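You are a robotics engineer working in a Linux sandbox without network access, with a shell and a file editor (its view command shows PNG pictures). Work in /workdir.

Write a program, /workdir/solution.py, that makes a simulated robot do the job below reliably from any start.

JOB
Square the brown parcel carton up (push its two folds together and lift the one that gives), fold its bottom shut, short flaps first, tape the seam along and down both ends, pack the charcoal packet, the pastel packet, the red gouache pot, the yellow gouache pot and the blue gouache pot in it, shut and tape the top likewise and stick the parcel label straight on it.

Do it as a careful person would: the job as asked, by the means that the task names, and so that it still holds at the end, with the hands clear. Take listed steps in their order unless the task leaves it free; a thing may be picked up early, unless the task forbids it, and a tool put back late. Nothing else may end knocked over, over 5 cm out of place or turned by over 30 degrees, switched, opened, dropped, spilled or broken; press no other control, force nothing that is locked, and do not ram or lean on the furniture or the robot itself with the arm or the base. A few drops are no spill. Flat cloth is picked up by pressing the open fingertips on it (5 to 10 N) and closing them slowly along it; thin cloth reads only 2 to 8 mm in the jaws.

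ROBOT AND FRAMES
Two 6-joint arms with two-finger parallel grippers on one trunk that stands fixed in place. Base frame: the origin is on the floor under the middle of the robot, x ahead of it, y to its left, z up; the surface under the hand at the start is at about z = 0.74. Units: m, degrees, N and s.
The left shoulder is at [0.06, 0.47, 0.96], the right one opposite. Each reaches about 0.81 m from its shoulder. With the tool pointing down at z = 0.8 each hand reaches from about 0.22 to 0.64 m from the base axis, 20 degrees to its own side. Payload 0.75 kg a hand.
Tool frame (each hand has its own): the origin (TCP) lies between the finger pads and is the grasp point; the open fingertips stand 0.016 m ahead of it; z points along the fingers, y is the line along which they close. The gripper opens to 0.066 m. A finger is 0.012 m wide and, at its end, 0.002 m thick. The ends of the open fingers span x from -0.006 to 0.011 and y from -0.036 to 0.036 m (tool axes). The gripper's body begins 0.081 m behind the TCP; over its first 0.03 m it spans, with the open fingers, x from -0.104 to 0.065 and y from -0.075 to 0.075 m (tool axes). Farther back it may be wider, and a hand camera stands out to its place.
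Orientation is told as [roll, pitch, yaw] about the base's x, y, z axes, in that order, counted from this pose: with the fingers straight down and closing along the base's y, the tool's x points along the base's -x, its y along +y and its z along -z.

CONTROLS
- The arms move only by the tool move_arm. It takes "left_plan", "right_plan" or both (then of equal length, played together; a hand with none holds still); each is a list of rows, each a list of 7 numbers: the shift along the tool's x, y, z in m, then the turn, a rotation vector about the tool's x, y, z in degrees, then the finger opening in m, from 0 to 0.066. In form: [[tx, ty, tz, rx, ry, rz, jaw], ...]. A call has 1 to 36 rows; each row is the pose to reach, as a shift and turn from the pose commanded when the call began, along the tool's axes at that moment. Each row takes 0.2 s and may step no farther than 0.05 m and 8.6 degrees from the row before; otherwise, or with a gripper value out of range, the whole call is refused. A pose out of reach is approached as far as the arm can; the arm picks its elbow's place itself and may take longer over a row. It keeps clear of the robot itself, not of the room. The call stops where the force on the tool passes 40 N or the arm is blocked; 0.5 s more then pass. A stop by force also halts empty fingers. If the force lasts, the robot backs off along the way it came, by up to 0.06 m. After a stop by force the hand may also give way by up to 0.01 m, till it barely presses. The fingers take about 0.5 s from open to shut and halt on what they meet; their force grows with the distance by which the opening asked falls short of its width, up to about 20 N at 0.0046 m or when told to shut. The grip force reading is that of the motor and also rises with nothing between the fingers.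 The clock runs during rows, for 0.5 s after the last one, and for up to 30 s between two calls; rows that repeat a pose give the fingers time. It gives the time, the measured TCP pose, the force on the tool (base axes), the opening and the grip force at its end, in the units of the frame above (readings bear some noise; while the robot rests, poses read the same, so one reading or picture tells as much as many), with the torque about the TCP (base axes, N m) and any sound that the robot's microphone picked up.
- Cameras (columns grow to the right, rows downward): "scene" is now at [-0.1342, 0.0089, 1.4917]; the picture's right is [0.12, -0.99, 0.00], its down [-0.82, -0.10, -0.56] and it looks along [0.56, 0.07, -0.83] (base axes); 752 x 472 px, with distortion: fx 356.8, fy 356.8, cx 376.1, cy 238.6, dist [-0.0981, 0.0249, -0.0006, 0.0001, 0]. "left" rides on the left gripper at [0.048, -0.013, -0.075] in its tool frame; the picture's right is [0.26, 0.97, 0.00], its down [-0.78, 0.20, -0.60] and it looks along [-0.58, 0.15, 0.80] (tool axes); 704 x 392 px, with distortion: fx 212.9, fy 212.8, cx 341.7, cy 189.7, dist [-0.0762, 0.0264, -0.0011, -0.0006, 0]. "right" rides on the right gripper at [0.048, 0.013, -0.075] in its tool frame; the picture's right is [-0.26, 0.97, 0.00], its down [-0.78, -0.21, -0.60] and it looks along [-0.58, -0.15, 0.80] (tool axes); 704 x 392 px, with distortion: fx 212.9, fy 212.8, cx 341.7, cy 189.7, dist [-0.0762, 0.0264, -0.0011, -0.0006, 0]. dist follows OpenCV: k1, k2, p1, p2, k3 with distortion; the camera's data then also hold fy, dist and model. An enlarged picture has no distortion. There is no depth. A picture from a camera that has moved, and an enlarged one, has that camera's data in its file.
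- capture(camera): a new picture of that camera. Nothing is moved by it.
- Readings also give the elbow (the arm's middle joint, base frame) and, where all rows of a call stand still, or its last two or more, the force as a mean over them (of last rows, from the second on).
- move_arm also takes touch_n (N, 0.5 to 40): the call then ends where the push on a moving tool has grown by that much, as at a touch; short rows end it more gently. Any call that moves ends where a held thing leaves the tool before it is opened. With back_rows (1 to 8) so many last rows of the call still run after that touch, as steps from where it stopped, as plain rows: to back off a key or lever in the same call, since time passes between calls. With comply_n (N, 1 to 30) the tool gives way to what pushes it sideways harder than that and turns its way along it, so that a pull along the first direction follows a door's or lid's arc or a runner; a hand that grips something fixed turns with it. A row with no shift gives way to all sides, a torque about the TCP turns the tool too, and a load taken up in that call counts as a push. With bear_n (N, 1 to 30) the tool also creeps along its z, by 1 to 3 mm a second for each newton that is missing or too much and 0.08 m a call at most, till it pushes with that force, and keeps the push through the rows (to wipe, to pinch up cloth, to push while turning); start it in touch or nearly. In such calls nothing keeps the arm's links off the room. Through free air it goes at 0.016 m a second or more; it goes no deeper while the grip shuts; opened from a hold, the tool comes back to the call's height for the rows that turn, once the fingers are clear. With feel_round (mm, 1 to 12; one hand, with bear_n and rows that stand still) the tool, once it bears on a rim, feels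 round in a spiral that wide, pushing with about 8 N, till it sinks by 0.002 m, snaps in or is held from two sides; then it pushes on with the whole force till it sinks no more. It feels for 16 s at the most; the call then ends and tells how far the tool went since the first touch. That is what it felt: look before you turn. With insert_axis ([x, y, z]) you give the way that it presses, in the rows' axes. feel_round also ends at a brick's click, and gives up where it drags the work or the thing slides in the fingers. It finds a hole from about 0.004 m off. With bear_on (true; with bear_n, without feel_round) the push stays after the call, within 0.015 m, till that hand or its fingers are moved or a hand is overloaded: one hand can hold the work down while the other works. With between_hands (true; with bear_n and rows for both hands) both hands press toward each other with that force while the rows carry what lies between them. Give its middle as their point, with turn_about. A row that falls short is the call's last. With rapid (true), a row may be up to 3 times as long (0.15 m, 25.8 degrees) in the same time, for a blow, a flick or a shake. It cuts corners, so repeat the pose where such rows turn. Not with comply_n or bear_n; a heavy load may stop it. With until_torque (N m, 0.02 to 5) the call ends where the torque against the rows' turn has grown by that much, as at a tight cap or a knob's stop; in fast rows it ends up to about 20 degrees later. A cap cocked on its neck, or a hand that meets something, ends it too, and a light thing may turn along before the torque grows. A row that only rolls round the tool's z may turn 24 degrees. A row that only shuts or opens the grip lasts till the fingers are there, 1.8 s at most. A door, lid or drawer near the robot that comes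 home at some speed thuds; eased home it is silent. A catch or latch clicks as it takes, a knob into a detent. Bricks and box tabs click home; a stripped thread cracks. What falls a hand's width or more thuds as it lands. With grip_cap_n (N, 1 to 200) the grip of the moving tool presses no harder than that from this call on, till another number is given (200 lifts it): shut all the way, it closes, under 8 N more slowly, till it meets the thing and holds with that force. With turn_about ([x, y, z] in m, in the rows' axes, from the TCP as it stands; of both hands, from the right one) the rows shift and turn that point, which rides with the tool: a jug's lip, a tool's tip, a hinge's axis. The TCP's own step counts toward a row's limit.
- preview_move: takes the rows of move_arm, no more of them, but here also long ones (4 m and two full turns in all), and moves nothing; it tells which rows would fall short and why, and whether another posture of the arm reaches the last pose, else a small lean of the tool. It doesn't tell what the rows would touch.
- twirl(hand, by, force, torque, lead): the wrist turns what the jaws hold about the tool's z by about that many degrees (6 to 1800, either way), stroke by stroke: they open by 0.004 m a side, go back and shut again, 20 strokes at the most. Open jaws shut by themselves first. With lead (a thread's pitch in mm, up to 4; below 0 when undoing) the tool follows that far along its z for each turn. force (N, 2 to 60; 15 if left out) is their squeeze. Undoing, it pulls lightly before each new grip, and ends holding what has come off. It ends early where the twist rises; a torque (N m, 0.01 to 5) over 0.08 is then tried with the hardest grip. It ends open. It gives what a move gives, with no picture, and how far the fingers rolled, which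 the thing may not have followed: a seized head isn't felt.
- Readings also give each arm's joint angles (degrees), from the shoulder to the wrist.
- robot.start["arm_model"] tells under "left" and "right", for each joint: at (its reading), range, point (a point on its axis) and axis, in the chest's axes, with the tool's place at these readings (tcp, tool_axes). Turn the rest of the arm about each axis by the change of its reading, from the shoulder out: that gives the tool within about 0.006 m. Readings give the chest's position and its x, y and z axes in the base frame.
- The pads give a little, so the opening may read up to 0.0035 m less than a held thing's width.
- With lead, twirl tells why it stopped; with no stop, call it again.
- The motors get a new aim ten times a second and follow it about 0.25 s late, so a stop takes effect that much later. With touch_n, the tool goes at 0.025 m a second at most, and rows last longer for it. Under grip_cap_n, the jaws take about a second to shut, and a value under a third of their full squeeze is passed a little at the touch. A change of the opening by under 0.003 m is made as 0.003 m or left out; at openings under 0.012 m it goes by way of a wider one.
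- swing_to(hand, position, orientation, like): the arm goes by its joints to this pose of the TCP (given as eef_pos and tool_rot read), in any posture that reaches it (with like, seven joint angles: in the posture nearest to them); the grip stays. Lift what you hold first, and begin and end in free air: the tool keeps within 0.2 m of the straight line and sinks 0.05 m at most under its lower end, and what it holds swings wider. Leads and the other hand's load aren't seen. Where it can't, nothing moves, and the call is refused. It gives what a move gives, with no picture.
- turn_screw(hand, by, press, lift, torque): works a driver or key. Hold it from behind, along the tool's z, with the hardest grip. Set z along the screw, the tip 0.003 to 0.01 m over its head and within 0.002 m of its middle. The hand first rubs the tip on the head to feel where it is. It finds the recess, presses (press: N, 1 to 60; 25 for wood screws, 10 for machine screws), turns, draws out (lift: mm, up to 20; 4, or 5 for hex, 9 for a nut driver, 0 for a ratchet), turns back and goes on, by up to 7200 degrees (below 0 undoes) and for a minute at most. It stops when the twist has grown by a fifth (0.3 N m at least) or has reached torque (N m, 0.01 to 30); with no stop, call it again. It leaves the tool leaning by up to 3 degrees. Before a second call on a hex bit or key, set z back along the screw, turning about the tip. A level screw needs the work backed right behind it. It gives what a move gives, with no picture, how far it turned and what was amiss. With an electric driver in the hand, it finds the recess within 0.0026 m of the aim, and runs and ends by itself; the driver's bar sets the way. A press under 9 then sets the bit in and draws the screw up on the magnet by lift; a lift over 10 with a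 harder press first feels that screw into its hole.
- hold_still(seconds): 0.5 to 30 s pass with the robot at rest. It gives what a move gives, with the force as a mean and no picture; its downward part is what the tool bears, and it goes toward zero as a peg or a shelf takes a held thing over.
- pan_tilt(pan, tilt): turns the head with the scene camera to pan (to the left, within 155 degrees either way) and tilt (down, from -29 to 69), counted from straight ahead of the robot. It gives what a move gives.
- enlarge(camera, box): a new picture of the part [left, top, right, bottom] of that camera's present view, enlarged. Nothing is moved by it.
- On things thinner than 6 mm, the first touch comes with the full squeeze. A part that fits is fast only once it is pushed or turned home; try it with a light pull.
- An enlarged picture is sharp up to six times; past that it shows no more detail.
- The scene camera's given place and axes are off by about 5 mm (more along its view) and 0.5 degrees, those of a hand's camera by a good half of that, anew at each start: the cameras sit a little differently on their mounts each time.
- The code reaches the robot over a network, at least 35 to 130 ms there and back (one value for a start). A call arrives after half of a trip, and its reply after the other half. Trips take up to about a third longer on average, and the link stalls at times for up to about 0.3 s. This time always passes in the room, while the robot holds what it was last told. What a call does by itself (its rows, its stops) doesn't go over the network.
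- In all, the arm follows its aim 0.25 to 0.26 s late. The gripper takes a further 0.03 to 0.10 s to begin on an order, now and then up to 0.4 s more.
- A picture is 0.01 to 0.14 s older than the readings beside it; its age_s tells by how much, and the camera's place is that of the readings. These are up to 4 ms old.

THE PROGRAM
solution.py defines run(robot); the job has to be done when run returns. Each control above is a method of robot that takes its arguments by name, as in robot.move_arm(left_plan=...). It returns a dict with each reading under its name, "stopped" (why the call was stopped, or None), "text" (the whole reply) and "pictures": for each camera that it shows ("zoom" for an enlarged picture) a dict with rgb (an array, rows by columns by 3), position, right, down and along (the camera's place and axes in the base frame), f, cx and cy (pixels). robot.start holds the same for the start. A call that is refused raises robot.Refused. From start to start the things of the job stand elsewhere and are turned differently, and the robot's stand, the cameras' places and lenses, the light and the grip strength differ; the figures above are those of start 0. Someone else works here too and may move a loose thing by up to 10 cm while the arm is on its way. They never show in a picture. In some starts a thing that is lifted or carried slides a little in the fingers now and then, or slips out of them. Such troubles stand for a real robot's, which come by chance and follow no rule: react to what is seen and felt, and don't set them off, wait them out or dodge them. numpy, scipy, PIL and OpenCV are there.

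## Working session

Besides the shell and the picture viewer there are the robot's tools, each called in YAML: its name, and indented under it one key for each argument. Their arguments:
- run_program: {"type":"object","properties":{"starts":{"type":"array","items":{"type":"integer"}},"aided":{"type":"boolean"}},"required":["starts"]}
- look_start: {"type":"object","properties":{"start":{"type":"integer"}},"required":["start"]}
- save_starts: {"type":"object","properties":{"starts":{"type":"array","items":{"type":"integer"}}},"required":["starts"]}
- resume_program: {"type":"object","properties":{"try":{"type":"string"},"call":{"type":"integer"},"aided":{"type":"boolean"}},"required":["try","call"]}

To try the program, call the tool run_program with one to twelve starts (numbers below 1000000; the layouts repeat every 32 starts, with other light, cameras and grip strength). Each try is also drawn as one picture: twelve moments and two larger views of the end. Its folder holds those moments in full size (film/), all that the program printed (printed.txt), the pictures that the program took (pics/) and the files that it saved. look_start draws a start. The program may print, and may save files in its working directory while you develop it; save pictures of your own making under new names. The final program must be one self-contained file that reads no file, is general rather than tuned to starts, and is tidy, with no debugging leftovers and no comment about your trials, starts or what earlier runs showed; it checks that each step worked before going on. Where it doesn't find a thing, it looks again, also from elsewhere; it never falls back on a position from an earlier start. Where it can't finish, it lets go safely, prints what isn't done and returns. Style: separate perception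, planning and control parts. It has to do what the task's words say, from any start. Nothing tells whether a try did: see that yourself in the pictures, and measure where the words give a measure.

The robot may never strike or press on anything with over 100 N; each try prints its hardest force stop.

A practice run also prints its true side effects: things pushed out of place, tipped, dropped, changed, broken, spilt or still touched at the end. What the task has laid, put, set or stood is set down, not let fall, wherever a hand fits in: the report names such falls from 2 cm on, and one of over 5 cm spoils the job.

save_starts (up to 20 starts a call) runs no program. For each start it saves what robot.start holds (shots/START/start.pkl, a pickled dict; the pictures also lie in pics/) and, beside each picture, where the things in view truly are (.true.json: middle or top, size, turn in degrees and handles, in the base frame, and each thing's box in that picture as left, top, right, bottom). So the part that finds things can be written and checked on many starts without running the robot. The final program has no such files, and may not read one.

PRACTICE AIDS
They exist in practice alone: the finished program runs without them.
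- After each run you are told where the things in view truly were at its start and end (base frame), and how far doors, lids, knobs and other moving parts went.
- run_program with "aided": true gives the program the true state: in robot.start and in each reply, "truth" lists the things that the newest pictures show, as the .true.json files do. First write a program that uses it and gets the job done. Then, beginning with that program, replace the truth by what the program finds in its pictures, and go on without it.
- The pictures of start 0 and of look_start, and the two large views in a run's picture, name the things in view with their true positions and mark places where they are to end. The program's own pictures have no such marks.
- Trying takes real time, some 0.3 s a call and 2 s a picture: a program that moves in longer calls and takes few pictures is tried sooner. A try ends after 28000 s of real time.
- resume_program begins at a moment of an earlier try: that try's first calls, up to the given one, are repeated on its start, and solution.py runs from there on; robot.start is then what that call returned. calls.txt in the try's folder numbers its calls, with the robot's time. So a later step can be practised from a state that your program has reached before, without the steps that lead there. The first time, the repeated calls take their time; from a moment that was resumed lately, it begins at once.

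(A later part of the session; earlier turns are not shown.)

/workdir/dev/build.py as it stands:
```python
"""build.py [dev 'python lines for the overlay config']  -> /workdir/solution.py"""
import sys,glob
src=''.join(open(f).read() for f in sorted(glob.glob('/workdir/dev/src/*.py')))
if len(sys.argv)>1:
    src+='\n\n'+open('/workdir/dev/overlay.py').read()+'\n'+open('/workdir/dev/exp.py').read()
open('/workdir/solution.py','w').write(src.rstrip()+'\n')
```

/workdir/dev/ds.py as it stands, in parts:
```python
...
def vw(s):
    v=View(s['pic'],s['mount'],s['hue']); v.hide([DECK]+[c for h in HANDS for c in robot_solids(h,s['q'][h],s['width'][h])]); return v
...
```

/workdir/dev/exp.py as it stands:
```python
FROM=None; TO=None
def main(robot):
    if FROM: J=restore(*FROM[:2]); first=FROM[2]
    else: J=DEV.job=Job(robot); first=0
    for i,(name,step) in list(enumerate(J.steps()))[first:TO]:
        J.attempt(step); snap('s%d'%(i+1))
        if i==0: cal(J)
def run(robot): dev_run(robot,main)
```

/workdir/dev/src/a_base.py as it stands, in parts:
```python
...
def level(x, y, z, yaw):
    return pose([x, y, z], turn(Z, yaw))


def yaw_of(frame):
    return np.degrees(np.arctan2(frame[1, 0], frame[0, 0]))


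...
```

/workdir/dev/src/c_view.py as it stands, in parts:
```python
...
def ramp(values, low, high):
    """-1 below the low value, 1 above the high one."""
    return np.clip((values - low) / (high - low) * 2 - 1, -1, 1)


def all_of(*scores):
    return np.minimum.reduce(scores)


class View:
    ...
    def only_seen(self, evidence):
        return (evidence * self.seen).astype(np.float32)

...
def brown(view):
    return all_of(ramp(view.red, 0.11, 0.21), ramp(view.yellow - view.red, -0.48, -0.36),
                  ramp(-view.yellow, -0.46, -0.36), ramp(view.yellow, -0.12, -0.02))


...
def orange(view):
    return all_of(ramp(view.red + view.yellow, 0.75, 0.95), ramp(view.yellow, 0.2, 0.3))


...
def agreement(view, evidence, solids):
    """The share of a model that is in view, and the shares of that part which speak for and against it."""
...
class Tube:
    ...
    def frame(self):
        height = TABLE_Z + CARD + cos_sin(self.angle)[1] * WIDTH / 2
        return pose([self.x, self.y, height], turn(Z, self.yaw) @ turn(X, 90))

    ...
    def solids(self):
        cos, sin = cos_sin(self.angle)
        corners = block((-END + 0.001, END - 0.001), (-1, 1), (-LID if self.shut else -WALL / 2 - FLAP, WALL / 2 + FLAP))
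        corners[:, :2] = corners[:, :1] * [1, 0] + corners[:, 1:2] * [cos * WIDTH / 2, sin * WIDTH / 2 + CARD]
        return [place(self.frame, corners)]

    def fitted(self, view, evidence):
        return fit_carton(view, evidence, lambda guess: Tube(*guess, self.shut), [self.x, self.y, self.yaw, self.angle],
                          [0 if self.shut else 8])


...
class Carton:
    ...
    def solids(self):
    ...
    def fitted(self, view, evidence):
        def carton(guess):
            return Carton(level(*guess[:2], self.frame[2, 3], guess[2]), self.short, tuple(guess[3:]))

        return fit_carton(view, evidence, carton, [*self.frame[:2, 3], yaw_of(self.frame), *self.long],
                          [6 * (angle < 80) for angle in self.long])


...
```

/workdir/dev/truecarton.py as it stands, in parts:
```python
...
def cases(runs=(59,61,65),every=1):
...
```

```bash
cd /workdir; cat dev/truecarton.py; cat dev/ds.py; cat dev/out.sh; cat dev/chain.sh
```

```text
from ds import *
def truecarton(s):
    """true Carton (standing only) from the truth of a shot"""
    T=s['truth']; N=s['now']; t=N.get('carton inside')
    if not t or t.get('tilt',0)%180>3: return None
    z=t['top'][2]; up=z>.9
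    if not(up or z<.76): return None
    yaw=-65+wrap(t['yaw']+65,180); k='bottom' if up else 'top'
    def a(n):
        e=N.get('carton %s %s flap'%(n,k)); return None if e is None else e['now']
    sh=[a('left'),a('right')]; lo=[a('front'),a('back')] if up else [a('back'),a('front')]
    if all(x is None for x in sh+lo): return None
    fill=lambda p:[p[0] if p[0] is not None else p[1] if p[1] is not None else None,p[1] if p[1] is not None else p[0]]
    sh,lo=fill(sh),fill(lo)
    if lo[0] is None: return None
    if sh[0] is None: sh=[90,90]
    return Carton(level(*t['top'][:2],BOTTOM_UP_Z if up else UPRIGHT_Z,yaw),tuple(sh),tuple(lo))
def cases(runs=(59,61,65),every=1):
    out=[]
    for r in runs:
        seen=set()
        for s in shots(r,'carton'):
            c=truecarton(s)
            if c is None: continue
            key=(s['start'],round(c.frame[2,3],2),round(yaw_of(c.frame)/15),round(c.long[0]/30),round(c.short[0]/45))
            if key in seen: continue
            seen.add(key); out.append((s,c))
    return out[::every]
import sys,glob,pickle,cv2,numpy as np,os
sys.dont_write_bytecode=True
for f in sorted(glob.glob('/workdir/dev/src/*.py')): exec(compile(open(f).read(),f,'exec'))
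np.set_printoptions(precision=3,suppress=True,linewidth=200)
mm=lambda v:np.round(np.asarray(v)*1e3).astype(int)
def folders(run): return sorted(glob.glob('/workdir/runs/%03d_*'%run),key=lambda d:int(d.split('start')[-1]))
def shots(run,tag=None,start=None):
    out=[]
    for d in folders(run):
        st=int(d.split('start')[-1])
        if start is not None and st not in np.atleast_1d(start) or not os.path.exists(d+'/shots.pkl'): continue
        for s in pickle.load(open(d+'/shots.pkl','rb')):
            if tag is None or s['tag'].startswith(tag):
                s['pic']['rgb']=cv2.imdecode(s['pic']['rgb'],1); s['start']=st; s['run']=run; out.append(s)
    return out
def tile(ims,cols,scale=1,labels=None,out='/workdir/dev/a.png'):
    h,w=ims[0].shape[:2]; w,h=int(w*scale),int(h*scale); I=[]
    for i,im in enumerate(ims):
        im=cv2.resize(np.ascontiguousarray(im[:,:,::-1] if im.ndim==3 else np.dstack([im]*3)),(w,h),interpolation=cv2.INTER_AREA)
        if labels: cv2.putText(im,str(labels[i]),(3,14),0,.5,(0,0,0),3); cv2.putText(im,str(labels[i]),(3,14),0,.5,(0,255,255),1)
        I.append(im)
    I+=[np.zeros_like(I[0])]*(-len(I)%cols); cv2.imwrite(out,np.vstack([np.hstack(I[i:i+cols]) for i in range(0,len(I),cols)]))
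def sheet(S,cols,scale): tile([s['pic']['rgb'] for s in S],cols,scale,['%d %s %d'%(s['start'],s['tag'],s['n']) for s in S])
def proj(c,P):
    P=np.atleast_2d(P)-c['position']; z=P@c['along']; x=P@c['right']/z; y=P@c['down']/z
    k1,k2,p1,p2,k3=c.get('dist',[0]*5); r=x*x+y*y; g=1+k1*r+k2*r*r
    return np.column_stack([c['f']*(x*g+2*p1*x*y+p2*(r+2*x*x))+c['cx'],c.get('fy',c['f'])*(y*g+p1*(r+2*y*y)+2*p2*x*y)+c['cy']])
def onz(c,uv,z):
    uv=np.atleast_2d(np.asarray(uv,float)); K=np.array([[c['f'],0,c['cx']],[0,c.get('fy',c['f']),c['cy']],[0,0,1]])
    n=cv2.undistortPointsIter(uv.reshape(-1,1,2),K,np.asarray(c.get('dist',np.zeros(5)),float),None,None,(3,40,1e-8)).reshape(-1,2)
    d=n[:,:1]*c['right']+n[:,1:]*c['down']+c['along']; return c['position']+d*((z-c['position'][2])/d[:,2:])
def cuboid(t):
    s=np.array(t['size'])/2; return place(level(*t['centre'],t['yaw']),np.array(list(itertools.product(*[(-x,x) for x in s]))))
def nudged(c,v):
    R=Rotation.from_rotvec(v[3:]).as_matrix(); return {**c,'position':c['position']+v[:3],**{k:R@c[k] for k in('right','down','along')}}
def truecam(S):
    """camera correction from truth boxes"""
    obs=[]
    for s in S:
        H,W=s['pic']['rgb'].shape[:2]
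        for n,t in s['now'].items():
            if 'box' in t and n in('charcoal packet','pastel packet','parcel label','parcel goods board','label feeder') and min(t['box'][:2])>2 and t['box'][2]<W-3 and t['box'][3]<H-3: obs.append((s['pic'],cuboid(t),np.array(t['box']),n))
    def res(v):
        o=[]
        for c,P,b,n in obs: p=proj(nudged(c,v),P); o.append(np.r_[p.min(0),p.max(0)]-b)
        return np.r_[np.ravel(o),v[:3]/.01,v[3:]/.02]
    r=least_squares(res,np.zeros(6),loss='cauchy',x_scale=.005); return r.x,r.fun[:-6].reshape(-1,4),[o[3] for o in obs]
def hue(st,run):
    v=View(shots(run,'flat',st)[0]['pic']); P=np.array([[x,y,.74] for x in np.arange(.55,.66,.02) for y in np.arange(-.05,.25,.02)])
    return np.median(v.sample(v.red,P)),np.median(v.sample(v.yellow,P))
g8=lambda e:np.clip(128+127*e,0,255).astype(np.uint8)
def draw(im,v,solids,c=(0,255,255)):
    for s in solids: cv2.polylines(im,[cv2.convexHull(v.project(s).round().astype(np.int32))],True,c,1)
    return im
def vw(s):
    v=View(s['pic'],s['mount'],s['hue']); v.hide([DECK]+[c for h in HANDS for c in robot_solids(h,s['q'][h],s['width'][h])]); return v
def grey8(e): return np.clip(128+127*e,0,255).astype(np.uint8)
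#!/bin/bash
# out.sh [regex]: out.txt of every start of the newest run
cd /workdir; N=${N:-$(ls runs | grep -E '^[0-9]' | sort -n | tail -1 | cut -c1-3)}
for d in runs/${N}_*; do echo "#### $d"; grep -E "${1:-.}" $d/out.txt | cut -c1-${W:-170} | tail -${T:-60}; done
#!/bin/bash
# chain.sh FROM TO : builds the dev program that runs steps FROM..TO
cd /workdir; (echo "FROM=${1:-None}; TO=${2:-None}"; cat dev/exp_chain.py) > dev/exp.py; python3 dev/build.py dev
```

```bash
cd /workdir/dev; cat > t_card.py <<'EOF'
from truecarton import *
import multiprocessing as mp
def old(v): return v.only_seen(np.maximum(brown(v), np.minimum(orange(v), 0)))
def card1(v):
    c=all_of(ramp(v.red-.35*v.yellow,.07,.13), ramp(v.yellow,-.1,-.02), ramp(v.yellow-v.red,-.5,-.38))
    return v.only_seen(np.where(v.yellow>.45, 0*c, c))
def card2(v):
    c=all_of(ramp(v.red-.35*v.yellow,.07,.13), ramp(v.yellow,-.1,-.02), ramp(v.yellow-v.red,-.48,-.36), ramp(-v.yellow,-.46,-.36))
    return v.only_seen(np.maximum(np.maximum(c,brown(v)), np.minimum(orange(v), 0)))
def card3(v):
    c=all_of(ramp(v.red-.3*v.yellow,.05,.11), ramp(v.yellow,-.1,-.02), ramp(v.yellow-v.red,-.48,-.36), ramp(-v.yellow,-.46,-.36))
    return v.only_seen(np.maximum(np.maximum(c,brown(v)), np.minimum(orange(v), 0)))
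C=cases()
def one(i):
    s,c=C[i]; v=vw(s); out=[]
    rng=np.random.default_rng(i)
    g=replace(c,frame=level(*(c.frame[:2,3]+rng.normal(0,.008,2)),c.frame[2,3],yaw_of(c.frame)+rng.normal(0,3)),short=tuple(90 if a>45 else 0 for a in c.short),long=tuple(90 if a>75 else 45 if a>25 else -36 if a<-15 else 0 for a in c.long))
    for f in (old,card1,card2,card3):
        e=f(v); r=g.fitted(v,e); sh,fo,_=agreement(v,np.maximum(e,orange(v)),r.solids())
        out.append([np.linalg.norm(r.frame[:2,3]-c.frame[:2,3])*1e3,abs(yaw_of(r.frame)-yaw_of(c.frame)),fo])
    return out
with mp.Pool(8) as p: R=np.array(p.map(one,range(len(C))))
for k,n in enumerate('old card1 card2 card3'.split()):
    print(n,'pos',np.percentile(R[:,k,0],[50,90,100]).round(1),'yaw',np.percentile(R[:,k,1],[50,90,100]).round(1),'for',np.percentile(R[:,k,2],[0,10,50]).round(2))
for i in range(len(C)):
    if R[i,1:,0].max()>10 or R[i,1:,1].max()>4: print(i,C[i][0]['run'],C[i][0]['start'],C[i][0]['n'],np.round(C[i][1].long),R[i,:,:2].round().tolist())
EOF
nproc; time python3 t_card.py
```

```text
2
old pos [ 5.7  9.4 20.5] yaw [ 0.8  2.  18.4] for [0.68 0.87 0.94]
card1 pos [ 5.6  8.4 10.5] yaw [0.7 1.6 2.9] for [0.7  0.92 0.97]
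card2 pos [ 5.6  8.3 10.9] yaw [0.7 1.7 3. ] for [0.69 0.9  0.96]
card3 pos [ 5.3  7.9 10.2] yaw [0.7 1.6 2.8] for [0.7  0.91 0.97]
25 59 2 258 [54. 54.] [[11.0, 2.0], [9.0, 2.0], [11.0, 2.0], [9.0, 2.0]]
35 59 6 639 [1. 1.] [[9.0, 0.0], [9.0, 0.0], [9.0, 0.0], [10.0, 0.0]]
36 59 6 649 [-26. -26.] [[10.0, 0.0], [10.0, 0.0], [10.0, 0.0], [10.0, 0.0]]
62 65 5 179 [0. 0.] [[12.0, 1.0], [10.0, 1.0], [10.0, 1.0], [10.0, 1.0]]
real	3m34.733s
user	7m2.066s
sys	0m0.816s
```

```bash
cd /workdir/dev; ls; grep -n "def lab" -A8 *.py | head -30; cat exp_chain.py; N=065 T=12 ./out.sh 'rub|label|lab' | tail -30
```

```text
__pycache__
a.png
armfit.py
b.png
build.py
c.png
chain.sh
deck.png
design.py
drift.py
dry.py
dry_patch.py
ds.py
ed.py
exp.py
exp_chain.py
exp_flip.py
fit1.py
fit2.py
gunfit.py
last.sh
lay.py
lg.py
lh.py
lib0.py
lib1.py
m0.png
m12.png
m4.png
m8.png
mont.py
ortho.py
out.sh
overlay.py
rep.py
s1.py
src
t1.py
t2.py
t3.py
t4.py
t_card.py
t_things.py
tile.py
tips.py
tips2.py
truecarton.py
overlay.py:104:def lab():
overlay.py-105-    t=DEV.now.get('parcel label'); return t and '%s y%s t%s z%s'%(mm(t['centre']),t['yaw'],t['tilt'],mm(t['foot_top_z']))
overlay.py-106-def pic(J,tag,r=.1):
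overlay.py-107-    if DEV.dry: return
overlay.py-108-    J.eyes.look(place(J.arms.wanted(RIGHT),[0,0,.03]),r); DEV.shots[-1]['tag']='L'+tag; show(J.arms,tag,[RIGHT]); print('    ',lab())
def main(robot):
    if FROM: J=restore(*FROM[:2]); first=FROM[2]
    else: J=DEV.job=Job(robot); first=0
    for i,(name,step) in list(enumerate(J.steps()))[first:TO]:
        J.attempt(step); snap('s%d'%(i+1))
        if i==0: cal(J)
def run(robot): dev_run(robot,main)
#### runs/065_start10
   label [3 5] [1.2] 0.88 0.91 0.16
   label [2 4] [1.5] 0.89 0.92 0.17
   label [-5  5] [1.8] 1.0 0.99 0.0
[655] rub l p[397  53 865] e[ 1 -1  6] w0 | r p[276 -58 862] e[1 4 8] w40
[659] rub l p[399  54 864] e[ 2 -1  5] w28 | r p[276 -58 862] e[1 4 8] w40
[663] rub l p[397  55 863] e[0 0 4] w58 | r p[276 -58 862] e[1 4 8] w40
   label [91 34] [-18.3] 1.0 1.0 0.99
#### runs/065_start3
#### runs/065_start4
#### runs/065_start5
#### runs/065_start6
#### runs/065_start9
```

```bash
cd /workdir/dev; cat ed.py; cat lg.py | head -30; grep -n -B6 -A6 "short l" ../runs/065_start6/out.txt | head -30 | cut -c1-200; grep -h "short l" ../runs/065_*/out.txt ../runs/059_*/out.txt | cut -c1-120
```

```text
D='/workdir/dev/src/'; A,B,C,P,J=[D+n for n in('a_base.py','b_control.py','c_view.py','d_plan.py','e_job.py')]
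def sub(f,a,b,n=1):
    s=open(f).read(); assert s.count(a)>=1,(f,a); open(f,'w').write(s.replace(a,b) if n==0 else s.replace(a,b,n))
def between(f,a,b,new):
    s=open(f).read(); i=s.index(a); j=s.index(b,i) if b else len(s); open(f,'w').write(s[:i]+new+s[j:])
def add(f,new): open(f,'a').write(new)
"""lg.py run start from to [names]: truth per call"""
import sys,pickle,numpy as np
r,s,a,b=map(int,sys.argv[1:5]); keys=sys.argv[5:] or ['carton']
for n,name,kw,rp,w in pickle.load(open('/workdir/runs/%03d_start%d/log.pkl'%(r,s),'rb')):
    if a<=n<=b:
        T={t['name'].replace('brown parcel ',''):t for t in rp.get('truth',[])}
        f=lambda t:'%s%s'%((np.array(t.get('centre',t.get('top')))*1e3).round().astype(int),' '.join('%s%s'%(k[0],t[k]) for k in('yaw','tilt','now') if k in t))
        print(n,name[:4],' | '.join(f(T[k]) if k in T else '-' for k in keys),*[(np.array(rp[h+'_eef_pos'])*1e3).round().astype(int) for h in('left','right') if h+'_eef_pos' in rp],rp.get('heard') or '')
27-[108] down l p[389 131 986] e[-1 -1  2] w3 | r p[ 389 -131  986] e[-1  2  2] w3
28-   T bw=90 lw=89 rw=89
29-   seen Carton [341   1] -90 [2. 2.] 1.0 0.87 | true [342  -4 876] y-91
30-== s4 @113 t=260.4
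31-   seen Carton [344   0] -90 [6. 4.] 1.0 0.88 | true [342  -4 876] y-91
32-   seen Carton [345   1] -90 [7. 4.] 1.0 0.87 | true [342  -4 876] y-91
33:[119] short l p[351  94 934] e[  6 -16  43] w40 | r p[ 341 -100  896] e[-3  9  5] w40
34-   T bb=1 fb=0 lb=106 rb=156 rt=0
35-   T bb=0 fb=0 lb=64 lt=0 rb=95
36-   seen Carton [344  -7] -90 [-6.  5.] 1.0 0.95 | true [338 -11 876] y-91
37-   seen Carton [344  -7] -89 [-5.  6.] 0.9 0.94 | true [338 -11 876] y-91
38-130 carry 0 gap -9 give 11 hold z -23 rest 14 wallz 876 F 26 -27
39-131 carry 4 gap -6 give 9 hold z -23 rest 17 wallz 876 F 19 -15
[118] short l p[342 100 896] e[ -4 -11   5] w40 | r p[340 -98 896] e[-4 10  5] w40
[469] short l p[379 145 824] e[ -3 -18  16] w41 | r p[353 -41 824] e[ 1 13 17] w40
[120] short l p[347  99 896] e[ -4 -10   5] w40 | r p[ 343 -100  896] e[-4 10  5] w40
[118] short l p[348 101 897] e[ -4 -10   6] w40 | r p[348 -98 895] e[-3 10  5] w40
[161] short l p[343 100 896] e[-2 -9  5] w40 | r p[ 344 -101  897] e[-3  9  6] w40
[627] short l p[384 145 824] e[  0 -18  16] w40 | r p[357 -43 825] e[ 1 12 18] w40
[119] short l p[351  94 934] e[  6 -16  43] w40 | r p[ 341 -100  896] e[-3  9  5] w40
[150] short l p[344  96 897] e[ -3 -10   6] w40 | r p[ 345 -103  896] e[-3 10  5] w40
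[166] short l p[344  99 896] e[ -5 -10   5] w40 | r p[345 -99 896] e[-4 10  5] w40
[468] short l p[390 140 818] e[ -6 -23  10] w40 | r p[361 -39 830] e[-1 14 22] w40
[119] short l p[346 100 897] e[ -4 -10   6] w40 | r p[347 -99 897] e[-3 10  6] w40
[374] short l p[394 153 829] e[  1 -16  21] w41 | r p[361 -34 825] e[ 1 14 17] w40
[153] short l p[348 100 896] e[ -4 -10   5] w40 | r p[350 -99 896] e[-4 10  5] w40
[123] short l p[347 100 896] e[ -3 -10   5] w40 | r p[ 347 -100  896] e[-3 10  5] w40
[770] short l p[378 156 833] e[ -3 -15  25] w40 | r p[350 -32 826] e[ 1 13 18] w40
[117] short l p[342 103 896] e[-4 -9  5] w40 | r p[343 -98 896] e[-3  9  6] w40
[556] short l p[382 139 825] e[ -3 -17  17] w40 | r p[353 -46 828] e[-2 15 20] w40
```

```bash
cd /workdir/dev; cat src/b_control.py | sed -n 95,374p
```

```text
    """Joint angles at the start of a path from which all of it can be followed, or None."""
    rated = [(max(worst_jump(hand, joints, path), 15) + 0.01 * np.abs(joints - like).sum(), joints)
             for joints in postures(hand, path[0])]
    return min((item for item in rated if item[0] < 50), key=lambda item: item[0], default=(0, None))[1]


def joint_steps(first, stations, angle=7):
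    """Postures a few degrees apart on straight lines through the stations."""
    steps = []
    for begin, goal in zip([first] + list(stations), stations):
        count = max(1, int(np.ceil(np.abs(goal - begin).max() / angle)))
        steps += list(np.linspace(begin, goal, count + 1)[1:])
    return steps


def parked(joints):
    """The parked arm with about the same wrist angles."""
    return np.r_[PARK_JOINTS[:3], joints[3], np.copysign(np.clip(abs(joints[4]), 20, 90), joints[4]), joints[5]]


def stays_high(hand, first, second):
    """Whether the fingertips stay about as high on the way as at its lower end, or above all things."""
    tips = np.array([tool_at(hand, joints)[:3, 3] for joints in np.linspace(first, second, 13)])
    floor = np.where(np.abs(tips[:, 1]) > 0.3, 0.93, 1.05)
    return bool((tips[:, 2] > np.minimum(floor, min(tips[0, 2], tips[-1, 2]) - 0.01)).all())


def way_between(hand, first, second):
    """Stations from one posture to another. The wrist bends through straight only in the parked arm."""
    if first[4] * second[4] > 0:
        direct = stays_high(hand, first, second) and np.abs(second - first)[3:].max() < 100
        return [second] if direct else [parked(first), parked(second), second]
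    before = np.r_[PARK_JOINTS[:3], (first[3] + second[3]) / 2, np.copysign(20, first[4]), (first[5] + second[5]) / 2]
    return [parked(first), before, before * [1, 1, 1, 1, -1, 1], parked(second), second]


def sag_and_friction(hand, joints, load):
    """By how much each soft joint sinks under gravity, and trails behind when it turns."""
    tool, points, axes = chain(hand, joints)
    shoulder, elbow, wrist = points[::2]

    def lever(point):
        return -np.cross(axes, point - points)[:, 2]

    torque = (0.8 * lever((shoulder + elbow) / 2) * [1, 1, 0, 0, 0, 0]
              + 0.7 * lever((elbow + wrist) / 2) * [1, 1, 1, 0, 0, 0]
              + lever(0.55 * wrist + 0.45 * tool[:3, 3]) + load[0] * lever(place(tool, load[1])))
    sag = torque * [0, -1.56, -0.57, -4.76, -2.75, 0] + [0, -0.13, -0.15, 0, 0, 0]
    return sag, np.abs(torque) * [0, 0.46, 0.61, 0, 0, 0] + [0.17, 0.64, 0.18, 0.17, 0.25, 0.17]


# ======================================================================================
# Control: moving the arms
# ======================================================================================

NO_LOAD = (0.0, np.zeros(3))
MAX_ROWS, ROW_STEP, ROW_ANGLE = 36, 0.048, 8.3


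@dataclass
class Aim:
    """Where a hand is meant to be, and the command that brings its soft joints there."""
    wanted: np.ndarray
    joints: np.ndarray
    command: np.ndarray
    drag: np.ndarray = field(default_factory=lambda: np.zeros(6))


class Arms:
    """Moves the hands along wanted poses, making up for the joints' sag and friction."""

    def __init__(self, robot):
        self.robot = robot
        self.reading = robot.start
        self.sounds = []
        self.busy = set()
        self.adrift = set()  # hands whose commanded pose is known only roughly
        self.load = {hand: NO_LOAD for hand in HANDS}
        self.offset = {hand: np.zeros(6) for hand in HANDS}
        self.trim = {hand: np.zeros(6) for hand in HANDS}
        self.jaw = {hand: min(self.width(hand), JAW_OPEN) for hand in HANDS}
        self.aim = {hand: self._aim_here(hand) for hand in HANDS}

    def call(self, name, **arguments):
        try:
            reply = getattr(self.robot, name)(**arguments)
        except self.robot.Refused as refusal:
            raise Trouble(f"{name} was refused: {refusal}") from refusal
        if "left_eef_pos" in reply:
            self.reading = reply
        self.sounds += [sound.strip() for sound in str(reply.get("heard") or "").split(",") if sound]
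        return reply

    def told(self, hand):
        """The tool pose and the joint angles as the motors read them."""
        rotation = Rotation.from_euler("xyz", self.reading[hand + "_tool_rot"], degrees=True)
        return (pose(self.reading[hand + "_eef_pos"], rotation.as_matrix() @ DOWN),
                np.delete(self.reading[hand + "_joint angles"], 2))

    def measured(self, hand):
        return corrected(hand, *self.told(hand), self.offset[hand])

    def joints(self, hand):
        return self.told(hand)[1] + self.offset[hand]

    def width(self, hand):
        return self.reading[hand + "_grip_width"]

    def force(self, hand):
        """The force on the tool; the joints' friction shows in it too."""
        return np.array(self.reading[hand + "_wrist_force"])

    def wanted(self, hand):
        return self.aim[hand].wanted

    def lag(self, hand):
        """How far the hand is held off its wanted place; it grows with the force of a contact."""
        return self.measured(hand)[:3, 3] - self.wanted(hand)[:3, 3]

    def set_offset(self, hand, offset):
        """Takes on new errors of the joint readings; the hand stays where it is."""
        aim = self.aim[hand]
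        aim.joints = aim.joints + offset - self.offset[hand]
        aim.wanted, self.offset[hand] = tool_at(hand, aim.joints), offset

    def free_hands(self):
        """The hands that hold nothing and are up in the air."""
        return [hand for hand in HANDS if hand not in self.busy and self.wanted(hand)[2, 3] > TABLE_Z + 0.07]

    def _aim_here(self, hand):
        here = self.measured(hand)
        joints = nearest_posture(hand, here, self.joints(hand))
        return Aim(here, self.joints(hand) if joints is None else joints, self.told(hand)[0])

    def _aim_next(self, hand, last, joints, wanted):
        drag = np.clip(last.drag + (joints - last.joints) / 0.12, -1, 1)
        sag, friction = sag_and_friction(hand, joints, self.load[hand])
        command = tool_at(hand, joints - self.offset[hand] + sag + friction * drag + self.trim[hand])
        return Aim(wanted, joints, command, drag)

    def _aims_along(self, hand, path):
        aims = [self.aim[hand]]
        for wanted in path:
            joints = nearest_posture(hand, wanted, aims[-1].joints)
            if joints is None or np.abs(joints - aims[-1].joints).max() > 100:
                raise Trouble(f"the {hand} hand cannot reach {wanted[:3, 3].round(2)}")
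            aims.append(self._aim_next(hand, aims[-1], joints, wanted))
        return aims

    def _send(self, aims, options):
        """Plays lists of aims, the first of each being the present one. False after a stop."""
        commands = subdivide({hand: [aim.command for aim in aims[hand]] for hand in aims}, ROW_STEP, ROW_ANGLE)
        origins = {hand: aims[hand][0].command for hand in aims}
        count = len(next(iter(commands.values())))
        for part in np.array_split(np.arange(count), -(-count // MAX_ROWS)):
            plans = {}
            for hand in aims:
                plans[hand + "_plan"] = self._rows(hand, [invert(origins[hand]) @ commands[hand][index] for index in part])
                origins[hand] = commands[hand][part[-1]]
            idle = {hand: self.told(hand)[0] for hand in HANDS if hand not in aims}
            reply = self.call("move_arm", **plans, **options)
            if reply["stopped"] or any("out of reach" in key for key in reply):
                self.adrift.update(aims)
                self.aim.update({hand: self._aim_here(hand) for hand in aims})
                if reply["stopped"]:
                    self._restore(idle)
                if "left the tool" in (reply["stopped"] or ""):
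                    raise Slipped("something has slipped out of the jaws")
                return False
        self.aim.update({hand: aims[hand][-1] for hand in aims})
        return True

    def _restore(self, idle):
        """A stop also turns the command of a resting hand into its measured pose; this gives the old one again."""
        for hand, tool in idle.items():
            self.adrift.add(hand)
            steps = subdivide({hand: [np.eye(4), invert(tool) @ self.aim[hand].command]}, ROW_STEP, ROW_ANGLE)[hand]
            self.call("move_arm", **{hand + "_plan": self._rows(hand, steps)})

    def _rows(self, hand, changes):
        return [[*change[:3, 3].tolist(), *turn_vector(change[:3, :3]).tolist(), float(self.jaw[hand])]
                for change in changes]

    def move(self, paths, step=0.025, angle=5.5, jaws=None, hold=0, **options):
        """Moves hands together through their waypoints. False if a force stopped them."""
        paths = {hand: [path] if isinstance(path, np.ndarray) else list(path) for hand, path in paths.items()}
        count = max(map(len, paths.values()), default=1)
        for hand, opening in (jaws or {}).items():
            self.jaw[hand] = opening
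            paths.setdefault(hand, [self.wanted(hand)] * count)
        fine = subdivide({hand: [self.wanted(hand)] + path for hand, path in paths.items()}, step, angle)
        return self._send({hand: self._aims_along(hand, path + path[-1:] * hold) for hand, path in fine.items()},
                          options)

    def follow(self, paths, tries=3, despite_slip=False, **options):
        """As move, but after a stop it goes on from the nearest part of the paths."""
        paths = {hand: [path] if isinstance(path, np.ndarray) else list(path) for hand, path in paths.items()}
        paths = subdivide({hand: [self.wanted(hand)] + path for hand, path in paths.items()},
                          options.get("step", 0.025), options.get("angle", 5.5))
        for _ in range(tries):
            try:
                if self.move(paths, **options):
                    return
            except Slipped:
                if not despite_slip:
                    raise
            gaps = sum(np.array([apart(self.measured(hand), tool) for tool in path]) @ [1, 0.003]
                       for hand, path in paths.items())
            paths = {hand: path[int(np.argmin(gaps)):] for hand, path in paths.items()}
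        raise Trouble("something is in the way of the hands")

    def grip(self, jaws, force=None):
        options = {} if force is None else {"grip_cap_n": force}
        self.move({}, jaws=jaws, hold=3 if force is None else 7, **options)

    def wait(self, seconds):
        self.call("hold_still", seconds=seconds)

    def synchronise(self, hand):
        """Gives an absolute command near where the hand is, for the relative moves to count from."""
        joints = self.aim[hand].joints
        aim = self._aim_next(hand, self.aim[hand], joints, tool_at(hand, joints))
        angles = Rotation.from_matrix(aim.command[:3, :3] @ DOWN).as_euler("xyz", degrees=True)
        self.call("swing_to", hand=hand, position=aim.command[:3, 3].tolist(), orientation=angles.tolist(),
                  like=np.insert(joints, 2, 0).tolist())
        self.aim[hand] = aim
        self.adrift.discard(hand)

    def anchor(self, hand):
        """Synchronises a hand that is in free air, if there is cause for it and its posture allows."""
        if hand in self.adrift or np.linalg.norm(self.lag(hand)) > 0.009:
            with suppress(Trouble):
                self.synchronise(hand)

    def glide(self, hand, stations):
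        """Goes by the joints through the given postures, in free air."""
        self.trim[hand] = np.zeros(6)
        for _ in range(3):
            aims = [self.aim[hand]]
            for joints in joint_steps(aims[0].joints, stations):
                aims.append(self._aim_next(hand, aims[-1], joints, tool_at(hand, joints)))
            if self._send({hand: aims}, {}):
                return self.anchor(hand)
            steps = np.array([aim.joints for aim in aims])
            stations = steps[np.abs(steps - self.aim[hand].joints).sum(axis=1).argmin():]
        raise Trouble(f"the {hand} arm is blocked")

    def park(self, hand):
        """Takes a hand that is clear of things out of the camera's view."""
        joints = self.aim[hand].joints
        if not self.parked(hand):
            self.glide(hand, [parked(joints)])

    def parked(self, *hands):
        return any(np.abs(self.aim[hand].joints[:3] - PARK_JOINTS[:3]).max() < 5 for hand in hands)

    def travel(self, hand, path):
        """Goes to the start of a path in a posture that suits all of it."""
        now = self.aim[hand].joints
        joints = posture_for(hand, path, now)
        if joints is None:
            raise Trouble(f"the {hand} hand has no posture for {path[0][:3, 3].round(2)}")
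        self.glide(hand, way_between(hand, now, joints))

    def take_up_lag(self, *hands):
        """From the next move on, makes up for what the hands now lag by in free air."""
        for hand in hands:
            joints = nearest_posture(hand, self.measured(hand), self.aim[hand].joints)
            if joints is not None:
                self.trim[hand] = np.clip(self.trim[hand] + self.aim[hand].joints - joints, -3, 3)

    def feel_down(self, hand, depth=0.012):
        """Lowers a hand by small steps until it rests on something. False if it meets nothing."""
        for _ in range(int(depth / 0.002) + 1):
            before = self.measured(hand)[2, 3]
            if not self.move({hand: raised(self.wanted(hand), -0.002)}, hold=1):
                return False
            if before - self.measured(hand)[2, 3] < 0.0005 and self.lag(hand)[2] > 0.002:
                return True
        return False
```

```bash
cd /workdir/dev; grep -h -A2 "short l p\[3[6-9]. 1[3-5]" ../runs/065_*/out.txt ../runs/059_*/out.txt | cut -c1-120; python3 lg.py 65 5 622 630 'charcoal packet' 'pastel packet' 'red gouache pot' 'yellow gouache pot' 'blue gouache pot' 'carton inside' | cut -c1-260; sed -n 1,60p src/a_base.py | grep -v '^$'
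```

```text
[469] short l p[379 145 824] e[ -3 -18  16] w41 | r p[353 -41 824] e[ 1 13 17] w40
   T bb=90 lb=89 lt=141 rb=89 rt=143
   T bt=-26 ft=-27 lb=89 lt=85 rt=87
--
[627] short l p[384 145 824] e[  0 -18  16] w40 | r p[357 -43 825] e[ 1 12 18] w40
   T bb=90 fb=90 lb=90 lt=141 rb=90 rt=143
   T bt=-26 ft=-26 lb=89 lt=85 rt=87
--
[468] short l p[390 140 818] e[ -6 -23  10] w40 | r p[361 -39 830] e[-1 14 22] w40
   T bb=90 fb=87 lb=89 lt=141 rb=89 rt=143
   T bt=-33 ft=-23 lb=89 lt=86 rt=87
--
[374] short l p[394 153 829] e[  1 -16  21] w41 | r p[361 -34 825] e[ 1 14 17] w40
   T bb=90 fb=90 lb=89 lt=141 rb=89 rt=143
   T bt=-27 ft=-28 lt=85 rb=89 rt=87
--
[770] short l p[378 156 833] e[ -3 -15  25] w40 | r p[350 -32 826] e[ 1 13 18] w40
   T fb=89 lb=89 lt=134 rb=89 rt=143
   T bt=-25 ft=-26 lt=82 rb=89 rt=87
--
[556] short l p[382 139 825] e[ -3 -17  17] w40 | r p[353 -46 828] e[-2 15 20] w40
   T bb=90 fb=87 lb=89 lt=141 rb=89 rt=143
   T bt=-22 ft=-32 lt=85 rb=89 rt=87
622 enla [372 109 759]y-6.0 t0 | [362   3 758]y-9.0 t0 | [418  49 770]y-66.0 t0 | [367  54 770]y-61.0 t0 | [316  60 770]y-65.0 t0 | [362  50 748]y-97.0 
623 move [372 109 759]y-6.0 t0 | [362   3 758]y-9.0 t0 | [418  49 770]y-66.0 t0 | [367  54 770]y-61.0 t0 | [316  60 770]y-65.0 t0 | [362  50 748]y-97.0 [ 295  438 1068] [ 393 -438 1091] 
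624 move [372 109 759]y-6.0 t0 | [362   3 758]y-9.0 t0 | [418  49 770]y-66.0 t0 | [367  54 770]y-61.0 t0 | [316  60 770]y-65.0 t0 | [362  50 748]y-97.0 [387 210 962] [ 393 -438 1092] 
625 move [372 109 759]y-6.0 t0 | [362   3 758]y-9.0 t0 | [418  49 770]y-66.0 t0 | [367  54 770]y-61.0 t0 | [316  60 770]y-65.0 t0 | [362  50 748]y-97.0 [388 209 962] [347 -98 956] 
626 enla [372 109 759]y-6.0 t0 | [362   3 758]y-9.0 t0 | [418  49 770]y-66.0 t0 | [367  54 770]y-61.0 t0 | [316  60 770]y-65.0 t0 | [362  50 748]y-97.0 
627 move [372 109 759]y-6.0 t0 | [362   3 758]y-9.0 t0 | [418  49 770]y-66.0 t0 | [367  54 770]y-61.0 t0 | [316  60 770]y-65.0 t0 | [362  51 748]y-97.0 [381 152 825] [354 -42 825] 
628 hold [372 110 759]y-6.0 t0 | [362   3 758]y-9.0 t0 | [418  49 770]y-66.0 t0 | [367  54 770]y-61.0 t0 | [316  60 770]y-65.0 t0 | [362  51 748]y-97.0 [381 153 826] [354 -43 826] 
629 move [372 110 759]y-6.0 t0 | [362   3 758]y-9.0 t0 | [418  49 770]y-66.0 t0 | [367  54 770]y-61.0 t0 | [316  60 770]y-65.0 t0 | [362  51 748]y-97.0 [381 146 942] [354 -34 938] 
630 move [372 110 759]y-6.0 t0 | [362   3 758]y-9.0 t0 | [418  49 770]y-66.0 t0 | [367  54 770]y-61.0 t0 | [316  60 770]y-65.0 t0 | [362  51 748]y-97.0 [ 404  394 1111] [354 -34 939] 
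"""Squares a flat carton up, tapes its bottom, packs it, tapes its top and labels it.
Parts: measures, geometry, control (Arms), perception (Eyes), planning (hand poses) and the job.
Lengths are in metres and angles in degrees. Poses are 4 x 4 matrices in the base frame.
"""
import itertools
from contextlib import suppress
from dataclasses import dataclass, field, replace
from functools import partial
import cv2
import numpy as np
from scipy.ndimage import map_coordinates
from scipy.optimize import least_squares, minimize
from scipy.spatial.transform import Rotation
# ======================================================================================
# Measures
# ======================================================================================
TABLE_Z, BOARD_Z, TABLE_HALF_WIDTH = 0.74, 0.748, 0.6
LEFT, RIGHT = "left", "right"
HANDS = (LEFT, RIGHT)
JAW_OPEN = 0.066
FULL_GRIP, GENTLE_GRIP = 200, 8
FINGERTIP = np.array([0.003, 0.0, 0.015])  # midway between the ends of the fingers, in the tool frame
# Carton frame: origin amid the walls, x along the seam, z toward the flaps being worked on.
LENGTH, WIDTH, WALL, FLAP, CARD = 0.24, 0.17, 0.10, 0.085, 0.004
END = LENGTH / 2 + CARD                 # outer face of an end wall
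SIDE = WIDTH / 2 + CARD                 # outer face of a long wall
LID = 0.053                             # outer face of the shut long flaps
SHORT_HINGE, LONG_HINGE = 0.047, 0.051  # heights of the flaps' creases
FLAT_HALF = (LENGTH + WIDTH) / 2        # from the middle of the flat carton to a fold
# Gun frame, as it lies: x from the handle to the roller, z up.
GUN_Z = 0.029
GUN_ROLLER = np.array([0.1415, -0.0505, 0.0])
ROLLER = GUN_ROLLER + [0.0, 0.0, GUN_Z]
GUN_ROLL = np.array([0.036, 0.0085, 0.0])
GUN_HOLD = np.array([-0.050, -0.0155, -0.006])
GUN_MASS, GUN_WEIGHT_AT = 0.58, np.array([0.02, 0.0, GUN_Z])
GUN_HANG, GUN_SLIDE = 50, -0.005  # how it swings down and slides in a light grip, till its handle rests on the hand
ROLLER_RADIUS, ROLL_RADIUS, HANDLE_WIDTH = 0.012, 0.054, 0.022
# Label frame: origin in its middle, x from the end that is pinched to the free one.
LABEL_LENGTH, LABEL_WIDTH, LABEL_Z = 0.114, 0.076, 0.075
LABEL_FREE = 0.101                # what stands out of the jaws
LABEL_BEND, LABEL_DROOP = 45, 11  # the slope of its held end, and by how much the rest hangs down from that
class Trouble(Exception):
    """A step cannot be carried out."""
class Slipped(Trouble):
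    """What a hand held has left its jaws."""
# ======================================================================================
```

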